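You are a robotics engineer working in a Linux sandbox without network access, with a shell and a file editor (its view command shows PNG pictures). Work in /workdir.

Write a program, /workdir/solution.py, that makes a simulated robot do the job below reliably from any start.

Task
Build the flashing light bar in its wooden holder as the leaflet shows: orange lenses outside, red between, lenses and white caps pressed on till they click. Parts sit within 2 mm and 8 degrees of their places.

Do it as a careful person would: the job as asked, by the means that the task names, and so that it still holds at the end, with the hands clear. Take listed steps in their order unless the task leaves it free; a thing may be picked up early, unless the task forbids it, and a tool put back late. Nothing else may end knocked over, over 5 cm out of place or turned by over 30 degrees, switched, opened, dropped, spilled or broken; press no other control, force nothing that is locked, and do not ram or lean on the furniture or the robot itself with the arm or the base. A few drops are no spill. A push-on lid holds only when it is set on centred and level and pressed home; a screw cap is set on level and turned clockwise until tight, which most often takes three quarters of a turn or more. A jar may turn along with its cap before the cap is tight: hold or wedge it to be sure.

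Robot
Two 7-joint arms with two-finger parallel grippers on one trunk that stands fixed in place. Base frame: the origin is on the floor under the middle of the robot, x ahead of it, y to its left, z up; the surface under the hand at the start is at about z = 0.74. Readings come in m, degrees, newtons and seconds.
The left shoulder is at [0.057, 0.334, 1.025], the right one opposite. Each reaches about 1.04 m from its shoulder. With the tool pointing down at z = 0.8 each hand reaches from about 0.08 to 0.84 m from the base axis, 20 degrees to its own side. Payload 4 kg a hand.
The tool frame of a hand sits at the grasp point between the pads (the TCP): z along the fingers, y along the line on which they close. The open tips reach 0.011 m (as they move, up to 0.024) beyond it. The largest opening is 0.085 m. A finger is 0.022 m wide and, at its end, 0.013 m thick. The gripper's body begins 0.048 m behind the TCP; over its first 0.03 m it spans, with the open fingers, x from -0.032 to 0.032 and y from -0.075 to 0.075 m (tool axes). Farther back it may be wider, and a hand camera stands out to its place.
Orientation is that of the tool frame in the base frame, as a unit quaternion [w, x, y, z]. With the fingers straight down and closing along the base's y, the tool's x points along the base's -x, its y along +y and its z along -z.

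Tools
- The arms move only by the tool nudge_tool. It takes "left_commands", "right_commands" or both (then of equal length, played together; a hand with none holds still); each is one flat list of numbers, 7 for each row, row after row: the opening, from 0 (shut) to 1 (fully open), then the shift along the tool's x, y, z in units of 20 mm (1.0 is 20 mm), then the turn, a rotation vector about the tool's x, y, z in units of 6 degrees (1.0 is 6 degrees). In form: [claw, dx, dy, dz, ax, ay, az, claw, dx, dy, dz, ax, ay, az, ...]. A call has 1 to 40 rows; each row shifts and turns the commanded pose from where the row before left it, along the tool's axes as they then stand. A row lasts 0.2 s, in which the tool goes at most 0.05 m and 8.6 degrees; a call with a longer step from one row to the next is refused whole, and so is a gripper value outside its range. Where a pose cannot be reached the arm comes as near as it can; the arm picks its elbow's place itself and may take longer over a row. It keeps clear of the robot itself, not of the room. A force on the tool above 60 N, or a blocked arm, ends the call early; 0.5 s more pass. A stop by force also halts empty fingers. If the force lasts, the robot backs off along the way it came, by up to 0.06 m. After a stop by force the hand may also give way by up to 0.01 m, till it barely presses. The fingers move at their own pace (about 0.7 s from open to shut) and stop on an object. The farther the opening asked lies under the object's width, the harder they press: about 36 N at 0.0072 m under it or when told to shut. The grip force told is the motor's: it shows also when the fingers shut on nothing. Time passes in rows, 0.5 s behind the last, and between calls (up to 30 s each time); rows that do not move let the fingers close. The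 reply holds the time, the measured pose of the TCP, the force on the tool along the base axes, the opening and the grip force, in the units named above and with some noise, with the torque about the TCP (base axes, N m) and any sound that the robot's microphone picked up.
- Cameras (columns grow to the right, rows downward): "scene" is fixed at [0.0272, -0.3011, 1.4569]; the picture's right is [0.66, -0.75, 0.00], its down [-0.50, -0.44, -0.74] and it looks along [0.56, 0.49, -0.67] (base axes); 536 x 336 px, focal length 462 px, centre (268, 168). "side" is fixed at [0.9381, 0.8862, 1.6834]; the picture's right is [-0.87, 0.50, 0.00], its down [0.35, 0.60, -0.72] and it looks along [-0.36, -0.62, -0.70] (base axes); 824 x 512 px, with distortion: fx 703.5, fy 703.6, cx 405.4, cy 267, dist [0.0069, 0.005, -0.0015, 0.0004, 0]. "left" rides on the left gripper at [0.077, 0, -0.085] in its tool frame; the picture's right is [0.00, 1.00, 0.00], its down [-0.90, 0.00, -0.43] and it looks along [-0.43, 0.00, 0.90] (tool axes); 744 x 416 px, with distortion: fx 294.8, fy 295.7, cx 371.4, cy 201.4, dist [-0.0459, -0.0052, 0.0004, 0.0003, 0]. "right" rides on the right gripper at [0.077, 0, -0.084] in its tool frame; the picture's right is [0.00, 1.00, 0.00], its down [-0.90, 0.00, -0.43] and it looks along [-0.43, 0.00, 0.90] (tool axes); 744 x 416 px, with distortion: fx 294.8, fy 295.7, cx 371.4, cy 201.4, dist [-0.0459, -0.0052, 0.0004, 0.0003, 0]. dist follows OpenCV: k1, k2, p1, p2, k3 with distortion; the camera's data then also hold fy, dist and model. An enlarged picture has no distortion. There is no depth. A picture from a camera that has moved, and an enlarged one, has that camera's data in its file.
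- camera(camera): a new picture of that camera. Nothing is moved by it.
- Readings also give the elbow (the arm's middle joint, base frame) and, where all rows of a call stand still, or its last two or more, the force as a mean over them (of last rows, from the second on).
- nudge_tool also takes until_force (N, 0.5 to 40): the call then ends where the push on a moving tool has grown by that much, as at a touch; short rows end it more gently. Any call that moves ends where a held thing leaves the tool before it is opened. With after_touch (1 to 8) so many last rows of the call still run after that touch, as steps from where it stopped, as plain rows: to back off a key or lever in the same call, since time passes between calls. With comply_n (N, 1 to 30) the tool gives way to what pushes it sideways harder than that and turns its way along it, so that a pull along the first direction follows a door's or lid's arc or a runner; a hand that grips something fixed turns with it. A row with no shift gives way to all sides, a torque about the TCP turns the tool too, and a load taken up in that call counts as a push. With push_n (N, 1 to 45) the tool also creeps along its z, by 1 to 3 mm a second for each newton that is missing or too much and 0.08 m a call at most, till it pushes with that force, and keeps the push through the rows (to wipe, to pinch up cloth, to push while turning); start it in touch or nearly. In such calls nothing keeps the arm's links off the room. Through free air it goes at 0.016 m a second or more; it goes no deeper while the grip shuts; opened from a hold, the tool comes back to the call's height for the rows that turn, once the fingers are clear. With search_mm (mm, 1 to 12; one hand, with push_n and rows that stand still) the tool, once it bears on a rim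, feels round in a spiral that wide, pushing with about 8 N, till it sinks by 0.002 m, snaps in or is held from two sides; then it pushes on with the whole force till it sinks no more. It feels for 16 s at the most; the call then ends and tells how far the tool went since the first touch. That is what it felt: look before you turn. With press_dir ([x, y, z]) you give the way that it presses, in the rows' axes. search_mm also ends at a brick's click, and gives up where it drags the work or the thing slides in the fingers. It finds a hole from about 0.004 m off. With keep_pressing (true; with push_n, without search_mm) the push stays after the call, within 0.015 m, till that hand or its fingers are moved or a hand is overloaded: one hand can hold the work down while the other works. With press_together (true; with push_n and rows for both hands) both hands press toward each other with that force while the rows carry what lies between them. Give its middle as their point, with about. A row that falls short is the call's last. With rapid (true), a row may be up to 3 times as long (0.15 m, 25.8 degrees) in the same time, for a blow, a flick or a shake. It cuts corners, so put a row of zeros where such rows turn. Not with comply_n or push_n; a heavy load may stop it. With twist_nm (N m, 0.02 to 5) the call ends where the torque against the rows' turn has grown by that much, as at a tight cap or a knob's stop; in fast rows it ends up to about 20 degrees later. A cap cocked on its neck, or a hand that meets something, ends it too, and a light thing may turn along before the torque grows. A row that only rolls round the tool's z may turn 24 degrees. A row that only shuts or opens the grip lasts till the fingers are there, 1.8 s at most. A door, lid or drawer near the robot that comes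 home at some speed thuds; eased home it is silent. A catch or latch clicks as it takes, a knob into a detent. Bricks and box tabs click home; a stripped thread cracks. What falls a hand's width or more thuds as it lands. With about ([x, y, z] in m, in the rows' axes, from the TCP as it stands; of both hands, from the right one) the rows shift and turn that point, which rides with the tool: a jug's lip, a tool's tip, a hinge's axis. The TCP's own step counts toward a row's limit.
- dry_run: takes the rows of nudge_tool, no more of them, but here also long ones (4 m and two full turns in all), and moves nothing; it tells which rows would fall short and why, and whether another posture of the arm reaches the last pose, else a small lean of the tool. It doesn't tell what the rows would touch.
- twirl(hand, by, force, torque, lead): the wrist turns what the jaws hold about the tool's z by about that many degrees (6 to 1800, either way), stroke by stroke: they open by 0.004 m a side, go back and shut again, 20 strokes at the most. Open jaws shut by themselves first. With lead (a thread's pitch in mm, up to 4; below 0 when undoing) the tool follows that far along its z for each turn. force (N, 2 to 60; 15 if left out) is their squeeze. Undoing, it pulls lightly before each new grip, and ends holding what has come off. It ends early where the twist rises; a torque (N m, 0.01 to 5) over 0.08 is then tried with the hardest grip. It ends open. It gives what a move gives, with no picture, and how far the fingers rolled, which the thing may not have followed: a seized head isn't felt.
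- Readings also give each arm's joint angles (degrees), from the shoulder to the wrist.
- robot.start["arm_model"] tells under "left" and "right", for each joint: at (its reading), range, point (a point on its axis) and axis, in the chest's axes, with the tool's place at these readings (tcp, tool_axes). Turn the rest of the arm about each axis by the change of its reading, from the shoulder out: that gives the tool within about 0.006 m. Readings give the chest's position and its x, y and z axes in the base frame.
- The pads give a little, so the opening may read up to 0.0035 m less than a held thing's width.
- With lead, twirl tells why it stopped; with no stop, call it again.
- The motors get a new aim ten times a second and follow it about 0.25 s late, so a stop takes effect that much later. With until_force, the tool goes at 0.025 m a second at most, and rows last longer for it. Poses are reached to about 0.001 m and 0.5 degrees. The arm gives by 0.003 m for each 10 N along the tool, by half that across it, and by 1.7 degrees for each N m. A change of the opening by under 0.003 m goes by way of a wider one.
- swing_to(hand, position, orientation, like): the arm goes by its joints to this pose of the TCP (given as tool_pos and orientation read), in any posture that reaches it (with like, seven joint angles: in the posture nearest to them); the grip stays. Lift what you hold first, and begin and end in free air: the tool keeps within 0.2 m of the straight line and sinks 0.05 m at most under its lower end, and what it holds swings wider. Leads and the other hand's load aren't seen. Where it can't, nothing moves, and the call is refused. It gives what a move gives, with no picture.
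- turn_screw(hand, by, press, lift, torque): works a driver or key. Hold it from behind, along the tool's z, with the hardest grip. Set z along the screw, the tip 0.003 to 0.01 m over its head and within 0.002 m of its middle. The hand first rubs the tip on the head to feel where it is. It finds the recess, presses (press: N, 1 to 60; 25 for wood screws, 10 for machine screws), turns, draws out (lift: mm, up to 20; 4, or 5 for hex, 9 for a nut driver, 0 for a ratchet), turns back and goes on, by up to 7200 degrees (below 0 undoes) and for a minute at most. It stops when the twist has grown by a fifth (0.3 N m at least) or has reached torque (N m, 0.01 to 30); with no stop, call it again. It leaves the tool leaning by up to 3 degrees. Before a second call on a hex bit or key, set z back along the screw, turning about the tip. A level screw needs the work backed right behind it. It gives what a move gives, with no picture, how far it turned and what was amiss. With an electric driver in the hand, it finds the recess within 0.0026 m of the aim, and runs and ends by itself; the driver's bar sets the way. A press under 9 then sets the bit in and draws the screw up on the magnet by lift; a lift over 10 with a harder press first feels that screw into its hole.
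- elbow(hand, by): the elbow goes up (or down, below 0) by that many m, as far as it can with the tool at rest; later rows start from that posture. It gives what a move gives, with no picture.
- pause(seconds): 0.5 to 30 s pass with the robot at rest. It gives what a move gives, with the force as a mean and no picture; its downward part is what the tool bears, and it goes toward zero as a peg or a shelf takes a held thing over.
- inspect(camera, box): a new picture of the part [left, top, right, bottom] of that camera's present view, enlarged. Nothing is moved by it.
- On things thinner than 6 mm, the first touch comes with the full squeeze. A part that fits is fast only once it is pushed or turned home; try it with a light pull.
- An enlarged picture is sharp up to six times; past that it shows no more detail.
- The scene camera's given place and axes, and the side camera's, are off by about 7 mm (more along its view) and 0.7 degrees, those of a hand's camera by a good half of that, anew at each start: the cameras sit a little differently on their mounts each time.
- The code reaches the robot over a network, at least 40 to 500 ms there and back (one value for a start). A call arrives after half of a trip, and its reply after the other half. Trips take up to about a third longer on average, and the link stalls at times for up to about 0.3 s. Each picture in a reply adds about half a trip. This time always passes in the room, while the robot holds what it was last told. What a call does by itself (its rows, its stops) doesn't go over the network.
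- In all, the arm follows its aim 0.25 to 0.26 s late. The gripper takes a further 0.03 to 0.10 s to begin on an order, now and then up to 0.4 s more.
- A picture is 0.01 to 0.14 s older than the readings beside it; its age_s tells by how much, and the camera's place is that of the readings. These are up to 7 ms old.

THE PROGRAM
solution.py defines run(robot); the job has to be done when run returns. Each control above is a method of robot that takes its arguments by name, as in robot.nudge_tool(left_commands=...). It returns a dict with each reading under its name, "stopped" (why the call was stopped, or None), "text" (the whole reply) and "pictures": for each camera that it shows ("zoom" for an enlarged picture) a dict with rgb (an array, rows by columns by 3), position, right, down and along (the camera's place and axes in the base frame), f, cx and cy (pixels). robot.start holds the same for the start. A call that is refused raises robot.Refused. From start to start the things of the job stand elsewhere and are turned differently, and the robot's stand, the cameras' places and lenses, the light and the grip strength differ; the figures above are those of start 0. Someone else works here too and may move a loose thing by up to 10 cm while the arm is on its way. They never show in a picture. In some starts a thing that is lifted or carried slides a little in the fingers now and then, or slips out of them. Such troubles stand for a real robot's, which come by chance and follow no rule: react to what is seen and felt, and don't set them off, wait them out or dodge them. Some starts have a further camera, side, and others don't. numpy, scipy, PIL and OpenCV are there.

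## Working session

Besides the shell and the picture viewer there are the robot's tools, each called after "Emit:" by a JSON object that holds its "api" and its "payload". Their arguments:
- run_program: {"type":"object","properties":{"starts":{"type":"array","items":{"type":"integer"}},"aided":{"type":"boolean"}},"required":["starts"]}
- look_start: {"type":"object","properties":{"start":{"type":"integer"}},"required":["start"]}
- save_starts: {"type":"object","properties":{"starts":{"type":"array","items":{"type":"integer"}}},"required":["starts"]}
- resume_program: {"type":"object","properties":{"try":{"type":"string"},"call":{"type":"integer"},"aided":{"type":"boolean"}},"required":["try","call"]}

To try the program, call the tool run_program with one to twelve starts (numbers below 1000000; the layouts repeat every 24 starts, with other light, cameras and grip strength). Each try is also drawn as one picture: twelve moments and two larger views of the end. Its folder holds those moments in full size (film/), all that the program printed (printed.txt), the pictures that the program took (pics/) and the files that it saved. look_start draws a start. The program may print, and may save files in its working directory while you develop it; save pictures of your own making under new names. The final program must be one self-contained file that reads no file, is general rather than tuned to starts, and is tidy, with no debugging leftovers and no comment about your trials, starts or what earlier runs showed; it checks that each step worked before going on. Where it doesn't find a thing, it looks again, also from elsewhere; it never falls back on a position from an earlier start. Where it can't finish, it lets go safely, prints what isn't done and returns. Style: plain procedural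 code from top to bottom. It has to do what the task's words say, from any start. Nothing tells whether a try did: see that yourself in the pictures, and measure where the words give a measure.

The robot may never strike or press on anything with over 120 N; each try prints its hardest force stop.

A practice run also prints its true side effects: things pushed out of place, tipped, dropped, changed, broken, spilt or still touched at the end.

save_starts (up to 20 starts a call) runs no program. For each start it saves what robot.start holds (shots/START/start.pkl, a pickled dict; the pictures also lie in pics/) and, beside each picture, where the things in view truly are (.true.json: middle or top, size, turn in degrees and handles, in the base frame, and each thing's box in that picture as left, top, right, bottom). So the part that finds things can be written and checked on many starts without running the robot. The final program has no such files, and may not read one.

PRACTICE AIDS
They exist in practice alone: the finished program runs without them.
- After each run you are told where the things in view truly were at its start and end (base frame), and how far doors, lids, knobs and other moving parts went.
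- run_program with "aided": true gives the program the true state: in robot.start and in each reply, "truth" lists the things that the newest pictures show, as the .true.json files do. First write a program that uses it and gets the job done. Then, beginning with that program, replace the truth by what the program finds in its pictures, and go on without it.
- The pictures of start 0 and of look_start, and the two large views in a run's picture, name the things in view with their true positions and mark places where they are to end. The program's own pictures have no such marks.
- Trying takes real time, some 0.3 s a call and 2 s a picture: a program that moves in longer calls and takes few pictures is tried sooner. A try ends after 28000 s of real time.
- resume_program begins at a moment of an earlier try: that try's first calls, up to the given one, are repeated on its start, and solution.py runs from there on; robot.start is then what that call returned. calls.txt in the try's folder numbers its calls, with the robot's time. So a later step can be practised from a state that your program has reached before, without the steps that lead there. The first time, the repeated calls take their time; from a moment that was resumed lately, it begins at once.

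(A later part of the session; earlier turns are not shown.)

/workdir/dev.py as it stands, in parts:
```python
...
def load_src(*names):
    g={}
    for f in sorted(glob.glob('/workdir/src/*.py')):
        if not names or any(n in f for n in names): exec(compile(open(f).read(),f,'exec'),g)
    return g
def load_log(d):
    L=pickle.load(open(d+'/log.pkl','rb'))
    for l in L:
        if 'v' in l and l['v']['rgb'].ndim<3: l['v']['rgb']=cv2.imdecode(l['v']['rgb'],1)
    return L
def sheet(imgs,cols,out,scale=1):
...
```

```bash
cd /workdir && cat src/20_outline.py src/30_finding.py && cat dev.py
```

```text
# ---------------------------------------------------------------- outlines in pictures

def warm(rgb):
    return (rgb[..., 0] - rgb[..., 2]) / (rgb[..., 0] + rgb[..., 2] + 16)


def cool(rgb):
    return -warm(rgb)


def colourful(rgb):
    return np.ptp(rgb, axis=-1) / (rgb.max(-1) + rgb.min(-1) + 16)


def dark(rgb):
    return -0.6 * np.log(rgb.max(-1) + 24)


def black(rgb):
    return dark(rgb) - colourful(rgb)


def white(rgb):
    return -dark(rgb) - 1.5 * colourful(rgb)


def block(length, width, low, high, x=0, y=0):
    """Corners of a box, from its measures in mm."""
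    return np.array([[x + i * length / 2, y + j * width / 2, z] for i in (-1, 1) for j in (-1, 1)
                     for z in (low, high)]) * MM


def lathe(*rings):
    """Corners of a round thing, from (diameter, height) pairs in mm."""
    return np.array([heading(angle) * diameter / 2 + UP * z for diameter, z in rings
                     for angle in range(0, 360, 10)]) * MM


def finger_corners(width, side):
    """Corners of one finger in the tool's frame, from its tip up to its knuckle."""
    levels = ((0, 11, 0, 13), (18, 11, 0, 15), (36, 12, 0, 22), (56, 18, -4, 36))
    return np.array([[x * half * MM, side * (width / 2 + y * MM), tip_reach(width) - back * MM]
                     for back, half, *faces in levels for x in (-1, 1) for y in faces])


def hidden(view):
    """The part of a hand camera's picture that the fingers cover."""
    if "hidden" not in view:
        view["hidden"] = np.zeros(view["rgb"].shape[:2], np.float32)
        for side in (-1, 1) if "tool" in view else ():
            corners = finger_corners(view["opening"], side)
            hull = cv2.convexHull(project(view, apply(view["tool"], corners)).astype(np.int32))
            cv2.fillConvexPoly(view["hidden"], hull, 1)
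            cv2.polylines(view["hidden"], [hull], True, 1, int(view["f"] / 30))
    return view["hidden"]


def sample(image, pixels):
    return map_coordinates(image, [pixels[..., 1], pixels[..., 0]], order=1, cval=np.nan)


def channel(view, tone):
    if tone not in view:
        view[tone] = tone(view["rgb"].astype(np.float32))
        view[tone][hidden(view) > 0] = np.nan
    return view[tone]


def silhouette(view, pose, corners, count=120):
    """Points along a convex thing's outline as the camera sees it, and their outward directions."""
    local = apply(np.linalg.inv(view["pose"]) @ pose, corners)
    flat = (local[:, :2] / np.maximum(local[:, 2:], 1e-3)).astype(np.float32)
    ring = cv2.convexHull(flat * 1000, returnPoints=False)[:, 0]
    ring = corners[np.append(ring, ring[0])]
    steps = np.diff(ring, axis=0)
    run = np.append(0, np.cumsum(np.linalg.norm(steps, axis=1)))
    places = (np.arange(count) + 0.5) / count * run[-1]
    side = np.searchsorted(run, places) - 1
    points = ring[side] + steps[side] * ((places - run[side]) / np.diff(run)[side])[:, None]
    outward = np.cross(steps[side], points - apply(np.linalg.inv(pose), view["pose"][:3, 3]))
    return points, outward / np.linalg.norm(outward, axis=1, keepdims=True)


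def find_edges(view, pose, corners, tone, span):
    """Searches across the outline for the step in tone: outline points, planes seen, share seen."""
    points, outward = silhouette(view, pose, corners)
    eye = apply(np.linalg.inv(pose), view["pose"][:3, 3])
    along = np.cross(points - eye, outward)
    along /= np.linalg.norm(along, axis=1, keepdims=True)
    offsets, spacing = np.linspace(-span, span, 49, retstep=True)
    lines = points[:, None] + outward[:, None] * offsets[:, None]
    profiles = np.mean([sample(channel(view, tone), project(view, apply(pose, lines + along[:, None] * d)))
                        for d in np.linspace(-0.6, 0.6, 5) * MM], axis=0)
    blur = max(np.linalg.norm(eye) / view["f"] / spacing, 1.5)
    steps = -gaussian_filter1d(profiles, blur, axis=1, order=1) * blur * 2.5
    visible = np.isfinite(steps).all(axis=1)
    steps[~visible] = 0
    peak = np.clip(steps.argmax(axis=1), 1, len(offsets) - 2)
    before, best, after = (steps[np.arange(len(peak)), peak + i] for i in (-1, 0, 1))
    found = (best > 0.05) & (best >= before) & (best >= after)
    offset = offsets[peak] + spacing / 2 * (before - after) / np.minimum(before - 2 * best + after, -1e-9)
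    planes = np.cross(along, points + outward * offset[:, None] - eye) @ pose[:3, :3].T @ view["pose"][:3, :3]
    planes /= np.linalg.norm(planes, axis=1, keepdims=True)
    return points[found], planes[found], visible.sum()


def edge_misses(camera, pose, edges):
    """How far, in mm, the outline points lie from the planes in which they were seen."""
    points, planes, _ = edges
    return (apply(np.linalg.inv(camera) @ pose, points) * planes).sum(axis=1) / MM


def solve(misses, change, rounds=8):
    """The change, in units of its expected size, that best removes the misses; big ones count little."""
    unit = np.eye(len(change))
    for _ in range(rounds):
        values = misses(change)
        slopes = np.array([misses(change + 0.004 * nudge) - values for nudge in unit]) / 0.004
        weighted = slopes / (1 + values ** 2)
        step = np.linalg.solve(weighted @ slopes.T + unit, weighted @ values + change)
        change = min((change - step * size for size in (0.5, 1, 2, 4)),
                     key=lambda x: x @ x + np.log1p(misses(x) ** 2).sum())
        if abs(step).max() < 0.004:
            break
    return change


def in_units(freedom):
    return np.append(np.multiply(freedom[:3], MM), np.radians(freedom[3:]))


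def fit_outline(views, pose, corners, tone, freedom, span):
    """Moves the pose till its outline fits; freedom is how far off it may be (mm, degrees)."""
    units, change = in_units(freedom), np.zeros(6)

    def misses(x):
        return np.concatenate([edge_misses(view["pose"], nudged(pose, x * units), edges) for view, edges in seen])
    for reach in (span, (span + 2) / 2, 2, 2):
        seen = [(view, find_edges(view, nudged(pose, change * units), corners, tone, reach * MM)) for view in views]
        change = solve(lambda x: misses(x) * 5 / reach, change)
    visible = sum(edges[2] for view, edges in seen)
    return nudged(pose, change * units), (abs(misses(change)) < 0.6).sum() / max(visible, 90)


# ---------------------------------------------------------------- the things and how they are found

POCKETS = (-72, -24, 24, 72)   # along the bar, in mm like all measures of the things
POSTS = (-104, 104)
ROUND = ("cap", "lens")
HOLDER = block(255.2, 80.4, 1.2, 6.9)
PLATE = block(225.2, 52.2, 9.2, 12.8)
SHAPES = {
    "rest": block(230, 40, 0, 3),
    "flasher": block(34, 21, 0, 6),
    "cover": block(225.2, 52, 0.4, 14.9),
    "cap": lathe((15, 0), (15, 11), (9, 14.1)),
    "lens": lathe((30, 0), (38.5, 4), (38.5, 14.5), (32.4, 16.5), (8, 20)),
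}
LOOKS = {                      # the tone that it has most of, at least how much, and the grid of the search in mm
    "cover": (black, -3.05, 4), "cap": (white, 2.75, 1), "lens": (warm, 0.55, 2), "rest": (white, 2.85, 4),
}
CHIP = np.array([-3.55, -1.15, 5.5]) * MM
BOARD_MARKS = (                # middle, size, turn, height over the board, darkness
    *((-14.53, 2.6 - 2.1 * i, 1.4, 1.4, 0, 0, 0.7) for i in range(4)),
    *((11.62, 2.65 - 2.1 * i, 1.4, 1.4, 0, 0, 0.7) for i in range(4)),
    *((-9.37 + 1.9 * i, 3.57, 1.4, 1.4, 0, 0, 0.7) for i in range(4)),
    *((1.82 + 1.9 * i, 3.43, 1.4, 1.4, 0, 0, 0.7) for i in range(2)),
    *((3.3 + 1.9 * i, -7.88, 1.4, 1.4, 0, 0, 0.7) for i in range(3)),
    *((x, y, 1.5, 1.5, 0, 0, 0.35) for x, y in ((-13.45, -5.95), (3, 8), (10.5, -1), (1.4, -7.7), (9.4, -7.8))),
    *((x, y, 0.7, 0.7, 0, 0, 0.6) for x, y in ((0, 2), (2, 2), (6, 2), (0, -2), (-8, -4), (14, -4))),
    *((15.15, y, 1.9, 3.8, 0, 0, 0.25) for y in (4.2, -0.6, -5.35)),
    *((15.15, y, 1.2, 2.9, 0, 0.5, -0.25) for y in (4.2, -0.6, -5.35)),
    (-11.5, -1.35, 1.2, 2.6, 0, 0.2, 0.6), (3.4, 0.6, 1.2, 2.6, 0, 0.2, 0.6), (5.65, -4.35, 1.3, 2.7, 0, 0.3, 0.45),
    (10.2, 7.35, 2.4, 1.5, 30, 0.5, 1.1), (7.55, 5.2, 2.4, 1.5, 30, 0.5, 1.1), (-8.55, -7.25, 3.2, 1.7, 30, 0.5, 1.1),
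    (-3.55, -1.15, 4.5, 7.4, 0, 0.3, 0.35), (-3.55, -1.15, 5.6, 4.2, 0, 0.7, 1.0),
)
BOARD_ATTITUDES = np.array([turn(heading(way), tilt) @ turn(UP, yaw) for yaw in range(0, 360, 12)
                            for tilt, ways in ((0, 1), (22, 6), (44, 10)) for way in np.arange(ways) * 360 / ways])


def on_grid(view, image, xs, ys, z):
    """The image as seen from above on a level plane; rows run along x."""
    points = np.stack(np.broadcast_arrays(xs[:, None], ys[None, :], z), axis=-1)
    return sample(image, project(view, points))


def disc(radius):
    return cv2.getStructuringElement(cv2.MORPH_ELLIPSE, (2 * radius + 1,) * 2)


def matches(view, tone, layers, middle, half, pixel, yaws=(0,), least=0.5):
    """Poses, best first, at which the picture seen from above looks like the layers' footprints."""
    outer = layers[0][0]
    rim = int(min(outer[:, 1].max() * 0.7, 12 * MM) / pixel)
    radius = int(np.linalg.norm(outer[:, :2], axis=1).max() / pixel) + rim + 1
    xs, ys = (middle[i] + pixel * np.arange(-int(half[i] / pixel) - radius, half[i] / pixel + radius) for i in (0, 1))
    image = on_grid(view, cv2.GaussianBlur(channel(view, tone), (0, 0), 1.0), xs, ys, middle[2] + outer[:, 2].mean())
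    known, image = np.float32(np.isfinite(image)), np.nan_to_num(image)
    scores = []
    for yaw in yaws:
        pattern = np.zeros((2 * radius + 1,) * 2, np.float32)
        for corners, value in layers:
            flat = np.round((corners @ turn(UP, yaw).T)[:, 1::-1] / pixel + radius).astype(np.int32)
            cv2.fillConvexPoly(pattern, cv2.convexHull(flat), value)
        weight = cv2.dilate(np.float32(pattern > 0), disc(rim + 1))
        weight /= weight.sum()
        share = np.maximum(cv2.filter2D(known, -1, weight), 0.1)
        i, ii, p, pp, ip = (cv2.filter2D(a, -1, weight * b) / share for a, b in (
            (image, 1), (image ** 2, 1), (known, pattern), (known, pattern ** 2), (image, pattern)))
        scores.append((ip - i * p) / np.sqrt((abs(ii - i * i) + 0.002) * (abs(pp - p * p) + 0.002)) * share ** 0.4)
    best = np.max(scores, axis=0)
    peaks = np.argwhere((best > least) & (best == cv2.dilate(best, disc(rim + 1))))
    peaks = [(i, j) for i, j in peaks if radius <= i < len(xs) - radius and radius <= j < len(ys) - radius]
    return [frame([xs[i], ys[j], middle[2]], turn(UP, yaws[np.argmax([score[i, j] for score in scores])]))
            for i, j in sorted(peaks, key=lambda peak: -best[peak])[:60]]


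def band_pass(image, blur):
    return np.tanh((cv2.GaussianBlur(image, (0, 0), blur) - cv2.GaussianBlur(image, (0, 0), 2.5 * blur)) / 0.15)


@functools.cache
def board_print(blur):
    """Points on a flasher's face, and the detail that a picture with that blur (mm) shows there."""
    x, y = np.meshgrid(np.arange(-17, 17, 0.1), np.arange(-10, 10, 0.1))
    darkness, z = np.zeros_like(x), np.zeros_like(x)
    for cx, cy, length, width, angle, height, strength in BOARD_MARKS:
        local = ((x - cx) + 1j * (y - cy)) * np.exp(-1j * np.radians(angle))
        outside = np.maximum(abs(local.real) - length / 2, abs(local.imag) - width / 2)
        darkness[outside < 0] = strength
        z[outside < 0.6 + height] = height
        if length == 1.4:
            darkness[outside < -0.3] = -0.2
    step = (slice(None, None, round(10 * blur)),) * 2
    x, y, z, detail = x[step], y[step], z[step], band_pass(darkness, 10 * blur)[step]
    keep = (abs(x) < 16.4 - blur) & (abs(y) < 9.3 - blur) & (abs(x) + abs(y) < 22.5 - blur)
    keep &= ~((y > 5.2 - blur) & (x < 1.6))                      # the metal parts there glare
    if blur < 0.4:                                               # only the flat print is exact
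        keep &= (z == 0) & (abs(detail) > 0.15)
    detail = detail[keep] - detail[keep].mean()
    return np.stack([x, y, z + 4.8], axis=-1)[keep] * MM, detail / np.linalg.norm(detail)


def print_misses(view, pose, blur):
    """A function that tells, for poses near this one, how the picture differs from the board's print."""
    points, detail = board_print(blur)
    scale = view["f"] * MM / np.linalg.norm(view["pose"][:3, 3] - pose[:3, 3])
    key = max(round(blur * scale * 2) / 2, 0.5)
    if key not in view:
        view[key] = band_pass(-np.log(view["rgb"].astype(np.float32).mean(-1) + 10), key)

    def misses(poses):
        world = points @ np.swapaxes(poses[..., :3, :3], -1, -2) + poses[..., None, :3, 3]
        seen = np.nan_to_num(sample(view[key], project(view, world)))
        seen -= seen.mean(axis=-1, keepdims=True)
        return seen / (np.linalg.norm(seen, axis=-1, keepdims=True) + 1e-6) - detail
    return misses


def fit_print(view, pose, freedom, blurs):
    """Moves a flasher's pose till its print fits; gives the pose and the correlation."""
    units, change = in_units(freedom), np.zeros(6)
    for blur in blurs:
        misses = print_misses(view, pose, blur)
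        change = solve(lambda x: misses(nudged(pose, x * units)) * 20, change)
    fitted = nudged(pose, change * units)
    return fitted, 1 - (misses(fitted) ** 2).sum() / 2


def flasher_at(view, chip):
    """The best pose for a flasher whose chip may show at this point, and how well it fits."""
    poses = np.tile(np.eye(4), (len(BOARD_ATTITUDES), 1, 1))
    poses[:, :3, :3], poses[:, :3, 3] = BOARD_ATTITUDES, chip - BOARD_ATTITUDES @ CHIP
    scores = 1 - (print_misses(view, poses[0], 1.0)(poses) ** 2).sum(axis=1) / 2
    best = [i for i in np.argsort(-scores)[:5] if scores[i] > 0.53]
    rough = [fit_print(view, poses[i], (4, 4, 8, 25, 25, 15), (1.0,)) for i in best]
    fine = [fit_print(view, pose, (3, 3, 8, 15, 15, 8), (0.5, 0.25)) for pose, score in rough if score > 0.65]
    return max(fine, key=lambda fit: fit[1], default=(poses[0], 0))


def find(view, kind, middle, half):
    """Poses and scores of the things of that kind that lie in the view, about a point of the table."""
    if kind == "flasher":
        chips = matches(view, dark, [(lathe((6, CHIP[2] / MM)), 1)], middle, half, 0.7 * MM)
        fits = [flasher_at(view, chip[:3, 3] + UP * CHIP[2]) for chip in chips]
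        return sorted((fit for fit in fits if fit[1] > 0.55), key=lambda fit: -fit[1])
    tone, least, pixel = LOOKS[kind]
    corners, fits, span = SHAPES[kind], [], 2 + 2 * pixel
    layers = [(corners, 1)] + [(lathe((31, 0)) + [x * MM, 0, 0], 0) for x in POCKETS if kind == "cover"]
    for pose in matches(view, tone, layers, middle, half, pixel * MM, [0] if kind in ROUND else range(-180, 0, 6)):
        inside = sample(channel(view, tone), project(view, apply(pose, corners * [0.8, 0.8, 0] + corners.max(0) * UP * 0.8)))
        if (inside > least).mean() >= 0.5 and all(distance(pose, other) > 12 * MM for other, _ in fits):
            fit = fit_outline([view], pose, corners, tone, (span, span, 0.3, 0.2, 0.2, 4), span)
            if fit[1] > 0.7:
                fits.append(fit)
    return sorted(fits, key=lambda fit: -fit[1])


def name_of(view, kind, pose):
    if kind != "lens":
        return kind
    pixels = project(view, apply(pose, lathe((14, 18), (26, 17))))
    red, green = (np.nanmedian(sample(view["rgb"][..., i].astype(np.float32), pixels)) for i in (0, 1))
    return "orange lens" if green > 0.35 * red else "red lens"


def holder_in(view, middle, half):
    """The holder's rough pose, with its x axis toward the right of one who reads the leaflet, or None."""
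    found = matches(view, warm, [(HOLDER, 1), (PLATE, 0.35)], middle, half, 6 * MM, range(-180, 0, 6), 0.6)
    return found[0] if found else None


def calibrate(views, holder):
    """Finds how the camera sits on the hand and where the holder is, from views of the holder."""
    units = np.append(in_units((5, 5, 5, 0.5, 0.5, 0.5)), in_units((10, 10, 1, 0, 0, 3)))
    change = np.zeros(12)

    def misses(x):
        fix, pose = nudged(np.eye(4), (x * units)[:6]), nudged(holder, (x * units)[6:])
        return np.concatenate([edge_misses(view["given"] @ fix, pose, edges) for view, edges in seen])
    for reach in (16, 10, 6, 3, 2, 2):
        fix, pose = (change * units)[:6], nudged(holder, (change * units)[6:])
        for view in views:
            view["pose"] = nudged(view["given"], fix)
        seen = [(view, find_edges(view, pose, corners, tone, reach * MM))
                for view in views for corners, tone in ((HOLDER, warm), (PLATE, cool))[:1 + (reach < 5)]]
        change = solve(lambda x: misses(x) * 5 / reach, change)
    score = (abs(misses(change)) < 0.6).sum() / max(sum(edges[2] for view, edges in seen), 400)
    return (change * units)[:6], nudged(holder, (change * units)[6:]), score
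import pickle, sys, glob, os, time
import numpy as np, cv2
np.set_printoptions(precision=3, suppress=True, linewidth=170)
def load_src(*names):
    g={}
    for f in sorted(glob.glob('/workdir/src/*.py')):
        if not names or any(n in f for n in names): exec(compile(open(f).read(),f,'exec'),g)
    return g
def load_log(d):
    L=pickle.load(open(d+'/log.pkl','rb'))
    for l in L:
        if 'v' in l and l['v']['rgb'].ndim<3: l['v']['rgb']=cv2.imdecode(l['v']['rgb'],1)
    return L
def sheet(imgs,cols,out,scale=1):
    imgs=[cv2.resize(i,None,fx=scale,fy=scale,interpolation=cv2.INTER_AREA if scale<1 else cv2.INTER_CUBIC) for i in imgs]
    h=max(i.shape[0] for i in imgs); w=max(i.shape[1] for i in imgs)
    rows=(len(imgs)+cols-1)//cols
    S=np.zeros((rows*h,cols*w,3),np.uint8)
    for k,i in enumerate(imgs):
        if i.ndim==2: i=np.dstack([i]*3)
        S[k//cols*h:k//cols*h+i.shape[0],k%cols*w:k%cols*w+i.shape[1]]=i
    cv2.imwrite(out,S[...,::-1])
```

View /workdir/start0/pics/000_side.png

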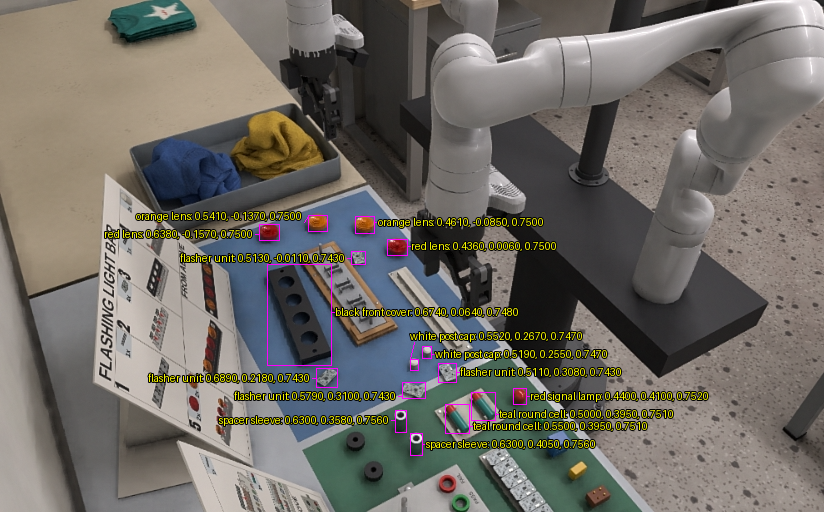

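```bash
cd /workdir; echo ------; cat tr.py; echo ------; cat solution.py | tail -90; echo -----; cat d1.py; echo ----; cat f4.py
```

```text
------
import json,glob,sys,pickle
for s in sys.argv[1:]:
    d={}
    for f in glob.glob(f'shots/{s}/pics/*.true.json'):
        for t in json.load(open(f))['things']:
            d[(t['name'],tuple(t['centre']))]=t
    st=pickle.load(open(f'shots/{s}/start.pkl','rb'))
    print('start',s,list(st['pictures']),st['left_tool_pos'],st['right_tool_pos'],st['chest position'], st['pictures']['scene']['position'])
    for k in sorted(d):
        t=d[k]
        if any(w in t['name'] for w in ['flasher','cover','cap','lens','base','holder']): print('   ',t['name'],t['centre'],t['size'],t['yaw'],t['tilt'])
        else: print('   other',t['name'],t['centre'])
------
        k = 1 + r2 * (k1 + r2 * (k2 + r2 * k3))
        x, y = (x * k + 2 * p1 * x * y + p2 * (r2 + 2 * x * x),
                y * k + 2 * p2 * x * y + p1 * (r2 + 2 * y * y))
    return np.stack([view["f"] * x + view["cx"] - 0.5,
                     view.get("fy", view["f"]) * y + view["cy"] - 0.5], axis=-1)


def look(robot, hand, points=None, margin=10):
    """A picture of the hand's camera, enlarged on the points if any are given."""
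    arm = arms[hand]
    if points is None:
        picture = note(robot.camera(camera=hand))["pictures"][hand]
    else:
        pixels = project(arm["lens"], points, nudged(tool_pose(hand) @ arm["mount"], arm["fix"]))
        size = np.array(arm["lens"]["rgb"].shape[1::-1])
        span = size * np.clip(max((np.ptp(pixels, axis=0) + 2 * margin) / size), 1 / 6, 0.85)
        corner = np.clip((pixels.min(0) + pixels.max(0) - span) / 2, 0, size - span)
        box = [int(v) for v in (*corner, *(corner + span))]
        picture = note(robot.inspect(camera=hand, box=box))["pictures"]["zoom"]
    return dict(make_view(picture, arm["fix"]), tool=tool_pose(hand), opening=opening(hand))


def viewpoint(hand, target, yaw, distance, lean=0):
    """A tool pose from which the camera sees the target clear of the fingers."""
    toward = bearing(target - arms[hand]["shoulder"])
    for degrees in range(lean, 60, 2):
        axes = leaning(fingers_down(yaw), degrees, toward)
        sight = arms[hand]["mount"][:3, 3] + distance * np.array([-0.26, 0, 0.966])
        pose = frame(target - axes @ sight, axes)
        if stretch(hand, pose) < REACH:
            break
    return pose


def box_corners(pose, *half):
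    signs = np.array([[x, y, z] for x in (-1, 1) for y in (-1, 1) for z in (-1, 1)])
    return apply(pose, signs * np.array(half) * MM)


def park(robot, hand):
    """Swings the hand to its own side, in a posture that leaves the wrist free to turn."""
    arm = arms[hand]
    if arm.get("parked") is arm["aim"]:
        return
    low = arm["aim"][2, 3]
    if low < TABLE + 0.14:
        move(robot, hand, shifted(arm["aim"], UP * (TABLE + 0.14 - low)))
    goal = frame(arm["shoulder"] + [0.36, SIDE[hand] * 0.08, -0.02], fingers_down(SIDE[hand] * 60))
    x, y, z, w = Rotation.from_matrix(goal[:3, :3]).as_quat()
    try:
        note(robot.swing_to(hand=hand, position=goal[:3, 3].tolist(), orientation=[w, x, y, z],
                            like=[-25, 15, -20, 105, 5, 60, 100]))
        arm["aim"] = tool_pose(hand)
    except robot.Refused as e:
        print('REFUSED', e)
        move(robot, hand, goal)
    arm["parked"] = arm["aim"]

import pickle
LOG=[]
def keep(v,tag,h,**kw):
    v=dict(v); v['rgb']=cv2.imencode('.png',v['rgb'])[1]
    LOG.append(dict(v=v,tag=tag,h=h,truth=now.get('truth'),**kw)); return v
def run(robot):
    set_up_arms(robot)
    T=robot.start['truth']
    lamp=[t for t in T if t['name']=='grey back plate']
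    if lamp: c=np.array(lamp[0]['centre'])
    else: c=np.array([t for t in T if t['name']=='red signal lamp'][0]['centre'])+[0.135,-0.355,0]
    c[2]=0.75; print('plate',c)
    P=frame(c,turn(UP,-90))
    for h in ('right','left'):
        sg=SIDE[h]; o='right' if h=='left' else 'left'
        park(robot,o); print(now['clock'],now[o+'_joint angles']); park(robot,h); print(now['clock'],now[h+'_joint angles'])
        for yaw,d,lean in ((130,0.22,0),(90,0.26,0),(10,0.19,28),(0,0.24,0)):
            r=move(robot,h,viewpoint(h,c,sg*yaw,d,lean)); note(robot.pause(seconds=0.5))
            print(h,yaw,now[h+'_joint angles'],r['stopped'])
            keep(look(robot,h,box_corners(P,130,42,5)),'cal',h,c=c)
            if yaw==90: keep(look(robot,h,box_corners(tool_pose(h),12,52,12),5),'fingers',h)
    for dx,dy in ((0.1,-0.11),(-0.1,-0.11),(-0.1,0.19),(0.1,0.19)):
        t=c+[dx,dy,-0.01]
        r=move(robot,h,viewpoint(h,t,0,0.3)); 
        keep(look(robot,h,box_corners(frame(t),115,180,0),0),'survey',h,t=t)
    for t in T:
        p=np.array(t['centre'])
        if t['name']=='flasher unit' or (t['name']=='white post cap' and p[0]<c[0]+0.03):
            for yaw in ((0,70) if t['tilt']>0 or p[2]>0.75 else (20,)):
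                g=viewpoint(h,p,yaw,0.19); move(robot,h,g)
                keep(look(robot,h,box_corners(frame(p),35,35,5),0),t['name'],h,t=t)
    pickle.dump(LOG,open('log.pkl','wb'))
-----
from dev import *
G=load_src('10_','20_','30_'); globals().update(G)
CAL=pickle.load(open('tmp/cal.pkl','rb'))
for n in range(4):
    S=pickle.load(open('shots/%d/start.pkl'%n,'rb')); t0=time.time()
    r={k:holder_in(make_view(p),np.array([.6,0,TABLE]),(.3,.5)) for k,p in S['pictures'].items()}
    print(n,{k:None if P is None else (np.round(P[:2,3],3).tolist(),round(bearing(P[:,0]))) for k,P in r.items()},'%.1f'%(time.time()-t0))
for d in ['runs/011_start1']+sorted(glob.glob('runs/012*')):
    L=load_log(d); fix,H=CAL[d,'left']; c=L[0]['c']; off=H[:3,3]-[c[0],c[1],.74]
    T={tuple(t['centre']):t for l in L for t in l['truth'] or []}
    s='';t0=time.time()
    for l in [l for l in L if l['tag']=='survey']:
        v=l['v']; v['pose']=nudged(v['given'],fix); mid=np.r_[l['t'][:2],H[2,3]]
        for kind in ('cover','cap','lens','rest'):
            for P,q in find(v,kind,mid,(.14,.22)):
                nm=name_of(v,kind,P)
                e=min((np.linalg.norm(P[:2,3]-off[:2]-t['centre'][:2]) for t in T.values() if nm in t['name']),default=9)/MM
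                s+=' %s %.2f %s;'%(nm.replace(' lens',''),q,'%.1f'%e if e<5 else 'FALSE%s'%np.round(P[:2,3]-c[:2],3))
        s+=' |'
    print(d[9:],'%.1fs'%(time.time()-t0),s)
----
from dev import *
G=load_src('10_','20_','30_'); globals().update(G)
D=pickle.load(open('tmp/boards.pkl','rb'))
E=[]
for v,Q in D[:-5]:
    Q=shifted(Q,UP*.5*MM)
    P,q=fit_print(v,nudged(Q,np.r_[.001,.001,0,0,0,.05]),(4,4,8,25,25,15),(1,.5,.25)); R=np.linalg.inv(Q)@P
    E.append(np.r_[R[:3,3]/MM,Rotation.from_matrix(R[:3,:3]).as_rotvec(degrees=True),q])
print(np.mean(E,0),np.std(E,0))
A=pickle.load(open('runs/008_start0/log.pkl','rb'))[1:]+pickle.load(open('runs/009_start0/log.pkl','rb'))[:2]
for l,(v,_) in zip(A,D[-5:]):
    s=l['state']; w,x,y,z=s['left_orientation']; T=frame(s['left_tool_pos'],Rotation.from_quat([x,y,z,w]).as_matrix())
    P=T@frame([-0.002,0,.0255],np.diag([1.,-1,-1]))
    Q,q=fit_print(v,P,(4,4,4,10,10,5),(.5,.25)); R=np.diag([1.,-1,-1,1])@np.linalg.inv(T)@Q
    print('%.2f'%q,R[:3,3]/MM,Rotation.from_matrix(R[:3,:3]).as_rotvec(degrees=True))
for l,(v,_) in zip(A,D[-5:]):
    s=l['state']; w,x,y,z=s['left_orientation']; T=frame(s['left_tool_pos'],Rotation.from_quat([x,y,z,w]).as_matrix())
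    for dx,dz in ((2,0),(-2,0),(0,3),(0,-3),(4,0)):
        P=T@frame([dx*MM,0,.024+dz*MM],np.diag([1.,-1,-1]))
        Q,q=fit_print(v,fit_print(v,P,(2,.5,1,1,2,1),(0.8,))[0],(4,.5,4,1,10,1),(0.5,.25)); R=np.diag([1.,-1,-1,1])@np.linalg.inv(T)@Q
        print('%.2f'%q,np.round(R[[0,2],3]/MM,1),end=' | ')
    print()
```

```bash
cd /workdir && ls runs runs/012_start2 runs/009_start0 shots shots/1 shots/1/pics tmp | head -150; cat f2.py; cat mont.py
```

```text
runs:
002_start0
003_start1
004_start0
005_start0
006_start0
007_start0
008_start0
009_start0
010_start0
011_start1
011_start5
012_start10
012_start2
012_start4
012_start5
012_start6
012_start7
012_start8
012_start9

runs/009_start0:
calls.txt
film
film.png
log.pkl
pics
printed.txt
solution.py

runs/012_start2:
calls.txt
film
film.png
log.pkl
pics
printed.txt
solution.py

shots:
0
1
10
11
2
3
4
5
6
7
8
9

shots/1:
pics
start.pkl

shots/1/pics:
000_left.json
000_left.png
000_left.true.json
000_right.json
000_right.png
000_right.true.json
000_scene.json
000_scene.png
000_scene.true.json
000_side.json
000_side.png
000_side.true.json

tmp:
D0.pkl
a.png
avg.npy
b.png
boards.pkl
cal.pkl
left.png
right.png
from dev import *
G=load_src('10_','20_','30_'); globals().update(G)
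CAL=pickle.load(open('tmp/cal.pkl','rb'))
tag=sys.argv[1]
for d in ['runs/011_start1']+sorted(glob.glob('runs/012*')):
    L=load_log(d); fix,H=CAL[d,'left']; c=L[0]['c']; off=H[:3,3]-[c[0],c[1],.74]
    T={tuple(t['centre']):t for l in L for t in l['truth'] or [] if t['name']=='flasher unit'}
    for l in [l for l in L if l['tag']==tag]:
        v=l['v']; v['pose']=nudged(v['given'],fix); t0=time.time()
        mid=l['t'] if tag=='survey' else l['t']['centre']
        C=matches(v,dark,[(lathe((6,6)),1)],mid,(0.14,0.22) if tag=='survey' else (0.02,0.02),0.7*MM,[0],0.5)
        s=''
        for P,sc in C:
            Q,q=flasher_at(v,P[:3,3]+UP*6*MM)
            cen=apply(Q,[0,0,.003]); t=min(T.values(),key=lambda t:np.linalg.norm(cen-t['centre']))
            e=(cen-off-t['centre'])/MM
            if np.linalg.norm(P[:2,3]-off[:2]-apply(frame(t['centre'],turn(UP,t['yaw'])),CHIP)[:2])<5*MM or q>0.45 and np.linalg.norm(e)<15: s+='\n    blob %.2f q %.2f err %s yaw %.1f tilt %.0f/%d'%(sc,q,np.round(e,1),wrap(bearing(Q[:,0])-t['yaw']),tilt_of(Q),t['tilt'])
            elif q>0.4: s+=' [false %.2f]'%q
        print(d[9:],len(C),'%.1fs'%(time.time()-t0),s.replace('\n','') if tag!='survey' else s)
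import sys, cv2, numpy as np
def mont(files, out, cols=2, scale=1.0):
    ims=[cv2.imread(f) for f in files]
    ims=[cv2.resize(i,None,fx=scale,fy=scale,interpolation=cv2.INTER_AREA if scale<1 else cv2.INTER_CUBIC) for i in ims]
    h=max(i.shape[0] for i in ims); w=max(i.shape[1] for i in ims)
    rows=(len(ims)+cols-1)//cols
    M=np.zeros((rows*h,cols*w,3),np.uint8)
    for k,i in enumerate(ims):
        M[(k//cols)*h:(k//cols)*h+i.shape[0],(k%cols)*w:(k%cols)*w+i.shape[1]]=i
    cv2.imwrite(out,M)
if __name__=='__main__':
    mont(sys.argv[4:],sys.argv[1],int(sys.argv[2]),float(sys.argv[3]))
```

```bash
cd /workdir && cat > s1.py <<'E'
from dev import *
ims=[]
for d in ['runs/011_start1']+sorted(glob.glob('runs/012*')):
    L=load_log(d)
    v=[l for l in L if l['tag']=='cal'][7]['v']
    T={tuple(t['centre']):t for l in L for t in l['truth'] or []}
    c=L[0]['c']
    print(d[9:],np.round(c[:2],3),end=' ')
    for t in sorted(T.values(),key=lambda t:t['name']):
        n=t['name']
        if any(k in n for k in('flasher','cover','cap','lens')): print('%s(%d,%d,%d;y%d t%d)'%(n.split()[-1][:3] if 'flash' not in n else 'F',*((np.array(t['centre'])-[c[0],c[1],.74])*1000),t['yaw'],t['tilt']),end=' ')
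    print()
    G=load_src('10_','20_','30_')
    CAL=pickle.load(open('tmp/cal.pkl','rb')); fix,H=CAL[d,'left']
    xs=c[0]+np.arange(.26,-.22,-.001); ys=c[1]+np.arange(.4,-.33,-.001)
    M=np.zeros((len(xs),len(ys),3))
    for l in [l for l in L if l['tag']=='survey']:
        v=l['v']; v['pose']=G['nudged'](v['given'],fix)
        im=np.dstack([G['on_grid'](v,v['rgb'][...,i].astype(float),xs,ys,.745) for i in range(3)])
        m=np.isfinite(im[...,0])&((abs(xs-l['t'][0])<.1)[:,None]&(abs(ys-l['t'][1])<.15)[None]|(M.sum(-1)==0))
        M[m]=im[m]
    ims.append(M.astype(np.uint8))
sheet(ims,3,'tmp/a.png',0.85)
E
python s1.py; cat shots/1/pics/000_left.true.json | head -c 900
```

```text
start1 [ 0.675 -0.045] cov(150,-50,8;y-82 t0) F(-136,300,3;y26 t0) F(175,181,3;y-32 t0) F(-152,254,3;y5 t0) F(-155,38,3;y136 t0) len(-117,-141,10;y-96 t0) len(-124,-221,10;y-79 t0) len(-102,-77,10;y62 t0) len(29,-163,10;y-86 t0) cap(62,125,7;y-61 t0) cap(81,164,7;y-129 t0) 
start10 [0.575 0.055] cov(74,-129,8;y93 t0) F(-168,38,3;y118 t0) F(-60,246,3;y26 t0) F(-131,294,3;y-14 t0) F(70,164,3;y-117 t0) len(-85,-143,10;y-89 t0) len(-121,-217,10;y-74 t0) len(-104,-84,10;y-94 t0) len(-7,-205,10;y-135 t0) cap(22,179,7;y133 t0) cap(-49,229,7;y-59 t0) 
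start2 [0.625 0.105] cov(124,-23,8;y82 t0) F(-106,164,15;y34 t0) F(56,158,3;y-14 t0) F(140,151,3;y37 t0) F(-36,259,3;y-176 t0) len(-109,-146,10;y-75 t0) len(-141,-216,10;y-64 t0) len(-120,-67,10;y67 t0) len(70,-184,10;y133 t0) cap(-37,219,7;y-56 t0) cap(5,162,7;y-79 t0) 
start4 [0.625 0.105] cov(114,-82,8;y-85 t0) F(114,71,3;y24 t0) F(-40,145,3;y156 t0) F(-85,36,6;y64 t17) F(36,164,3;y-129 t0) len(-96,-137,10;y-114 t0) len(-135,-215,10;y-95 t0) len(-95,-48,10;y-78 t0) len(-15,-202,10;y-91 t0) cap(-44,195,7;y-81 t0) cap(134,209,7;y55 t0) 
start5 [0.575 0.105] cov(94,-66,8;y-94 t0) F(-151,61,3;y149 t0) F(-97,176,12;y136 t34) F(-104,-8,5;y-167 t14) F(113,91,3;y119 t0) len(-90,-151,10;y-85 t0) len(-147,-169,10;y-87 t0) len(-138,-59,10;y-91 t0) len(14,-206,10;y146 t0) cap(-12,193,7;y172 t0) cap(132,163,7;y-107 t0) 
start6 [ 0.625 -0.095] cov(118,-9,8;y-88 t0) F(-62,78,3;y-24 t0) F(-35,232,3;y-42 t0) F(132,212,3;y54 t0) F(-136,269,3;y-145 t0) len(-121,-100,10;y-104 t0) len(-68,-209,10;y-119 t0) len(-105,-17,10;y-119 t0) len(46,-203,10;y155 t0) cap(85,214,7;y-55 t0) cap(-35,167,7;y-89 t0) 
start7 [0.675 0.105] cov(96,-30,8;y81 t0) F(-69,254,3;y-37 t0) F(-73,-92,3;y-69 t0) F(-169,163,3;y158 t0) F(-44,205,3;y14 t0) len(-140,-129,10;y-89 t0) len(-93,-193,10;y-114 t0) len(-122,-33,10;y-101 t0) len(-16,-216,10;y-115 t0) cap(98,186,7;y-67 t0) cap(98,117,7;y-105 t0) 
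start8 [ 0.625 -0.045] cov(125,-46,8;y-110 t0) F(-120,173,13;y-8 t41) F(26,212,3;y95 t0) F(-169,70,3;y-19 t0) F(104,172,3;y-178 t0) len(-142,-136,10;y-94 t0) len(-112,-215,10;y-102 t0) len(-83,-52,10;y-30 t0) len(3,-206,10;y121 t0) cap(125,128,7;y-122 t0) cap(-38,186,7;y-60 t0) 
start9 [0.675 0.005] cov(145,48,8;y-105 t0) F(50,145,3;y-4 t0) F(-83,34,5;y-36 t14) F(-31,235,3;y33 t0) F(16,214,3;y-92 t0) len(-113,-144,10;y-88 t0) len(-125,-226,10;y-95 t0) len(-91,-44,10;y-97 t0) len(41,-165,10;y-78 t0) cap(-59,142,7;y-114 t0) cap(-19,169,7;y-61 t0) 
{"time_s": 0.0, "things": [{"name": "flasher unit", "centre": [0.539, 0.255, 0.743], "size": [0.034, 0.021, 0.006], "yaw": 26.0, "tilt": 0, "foot_top_z": [0.74, 0.746], "box": [416, 189, 437, 213]}, {"name": "flasher unit", "centre": [0.851, 0.136, 0.743], "size": [0.034, 0.021, 0.006], "yaw": -32.0, "tilt": 0, "foot_top_z": [0.74, 0.746], "box": [345, 338, 362, 352]}, {"name": "flasher unit", "centre": [0.523, 0.209, 0.743], "size": [0.034, 0.021, 0.006], "yaw": 5.0, "tilt": 0, "foot_top_z": [0.74, 0.746], "box": [389, 179, 403, 203]}, {"name": "flasher unit", "centre": [0.52, -0.007, 0.743], "size": [0.034, 0.021, 0.006], "yaw": 136.0, "tilt": 0, "foot_top_z": [0.74, 0.746], "box": [237, 179, 259, 201]}, {"name": "black front cover", "centre": [0.826, -0.095, 0.748], "size": [0.226, 0.052, 0.016], "yaw": -82.0, "tilt": 0, "foot_top_z": [0.74, 0.756], "box": [237, 318, 294, 350]}, {"nam
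```

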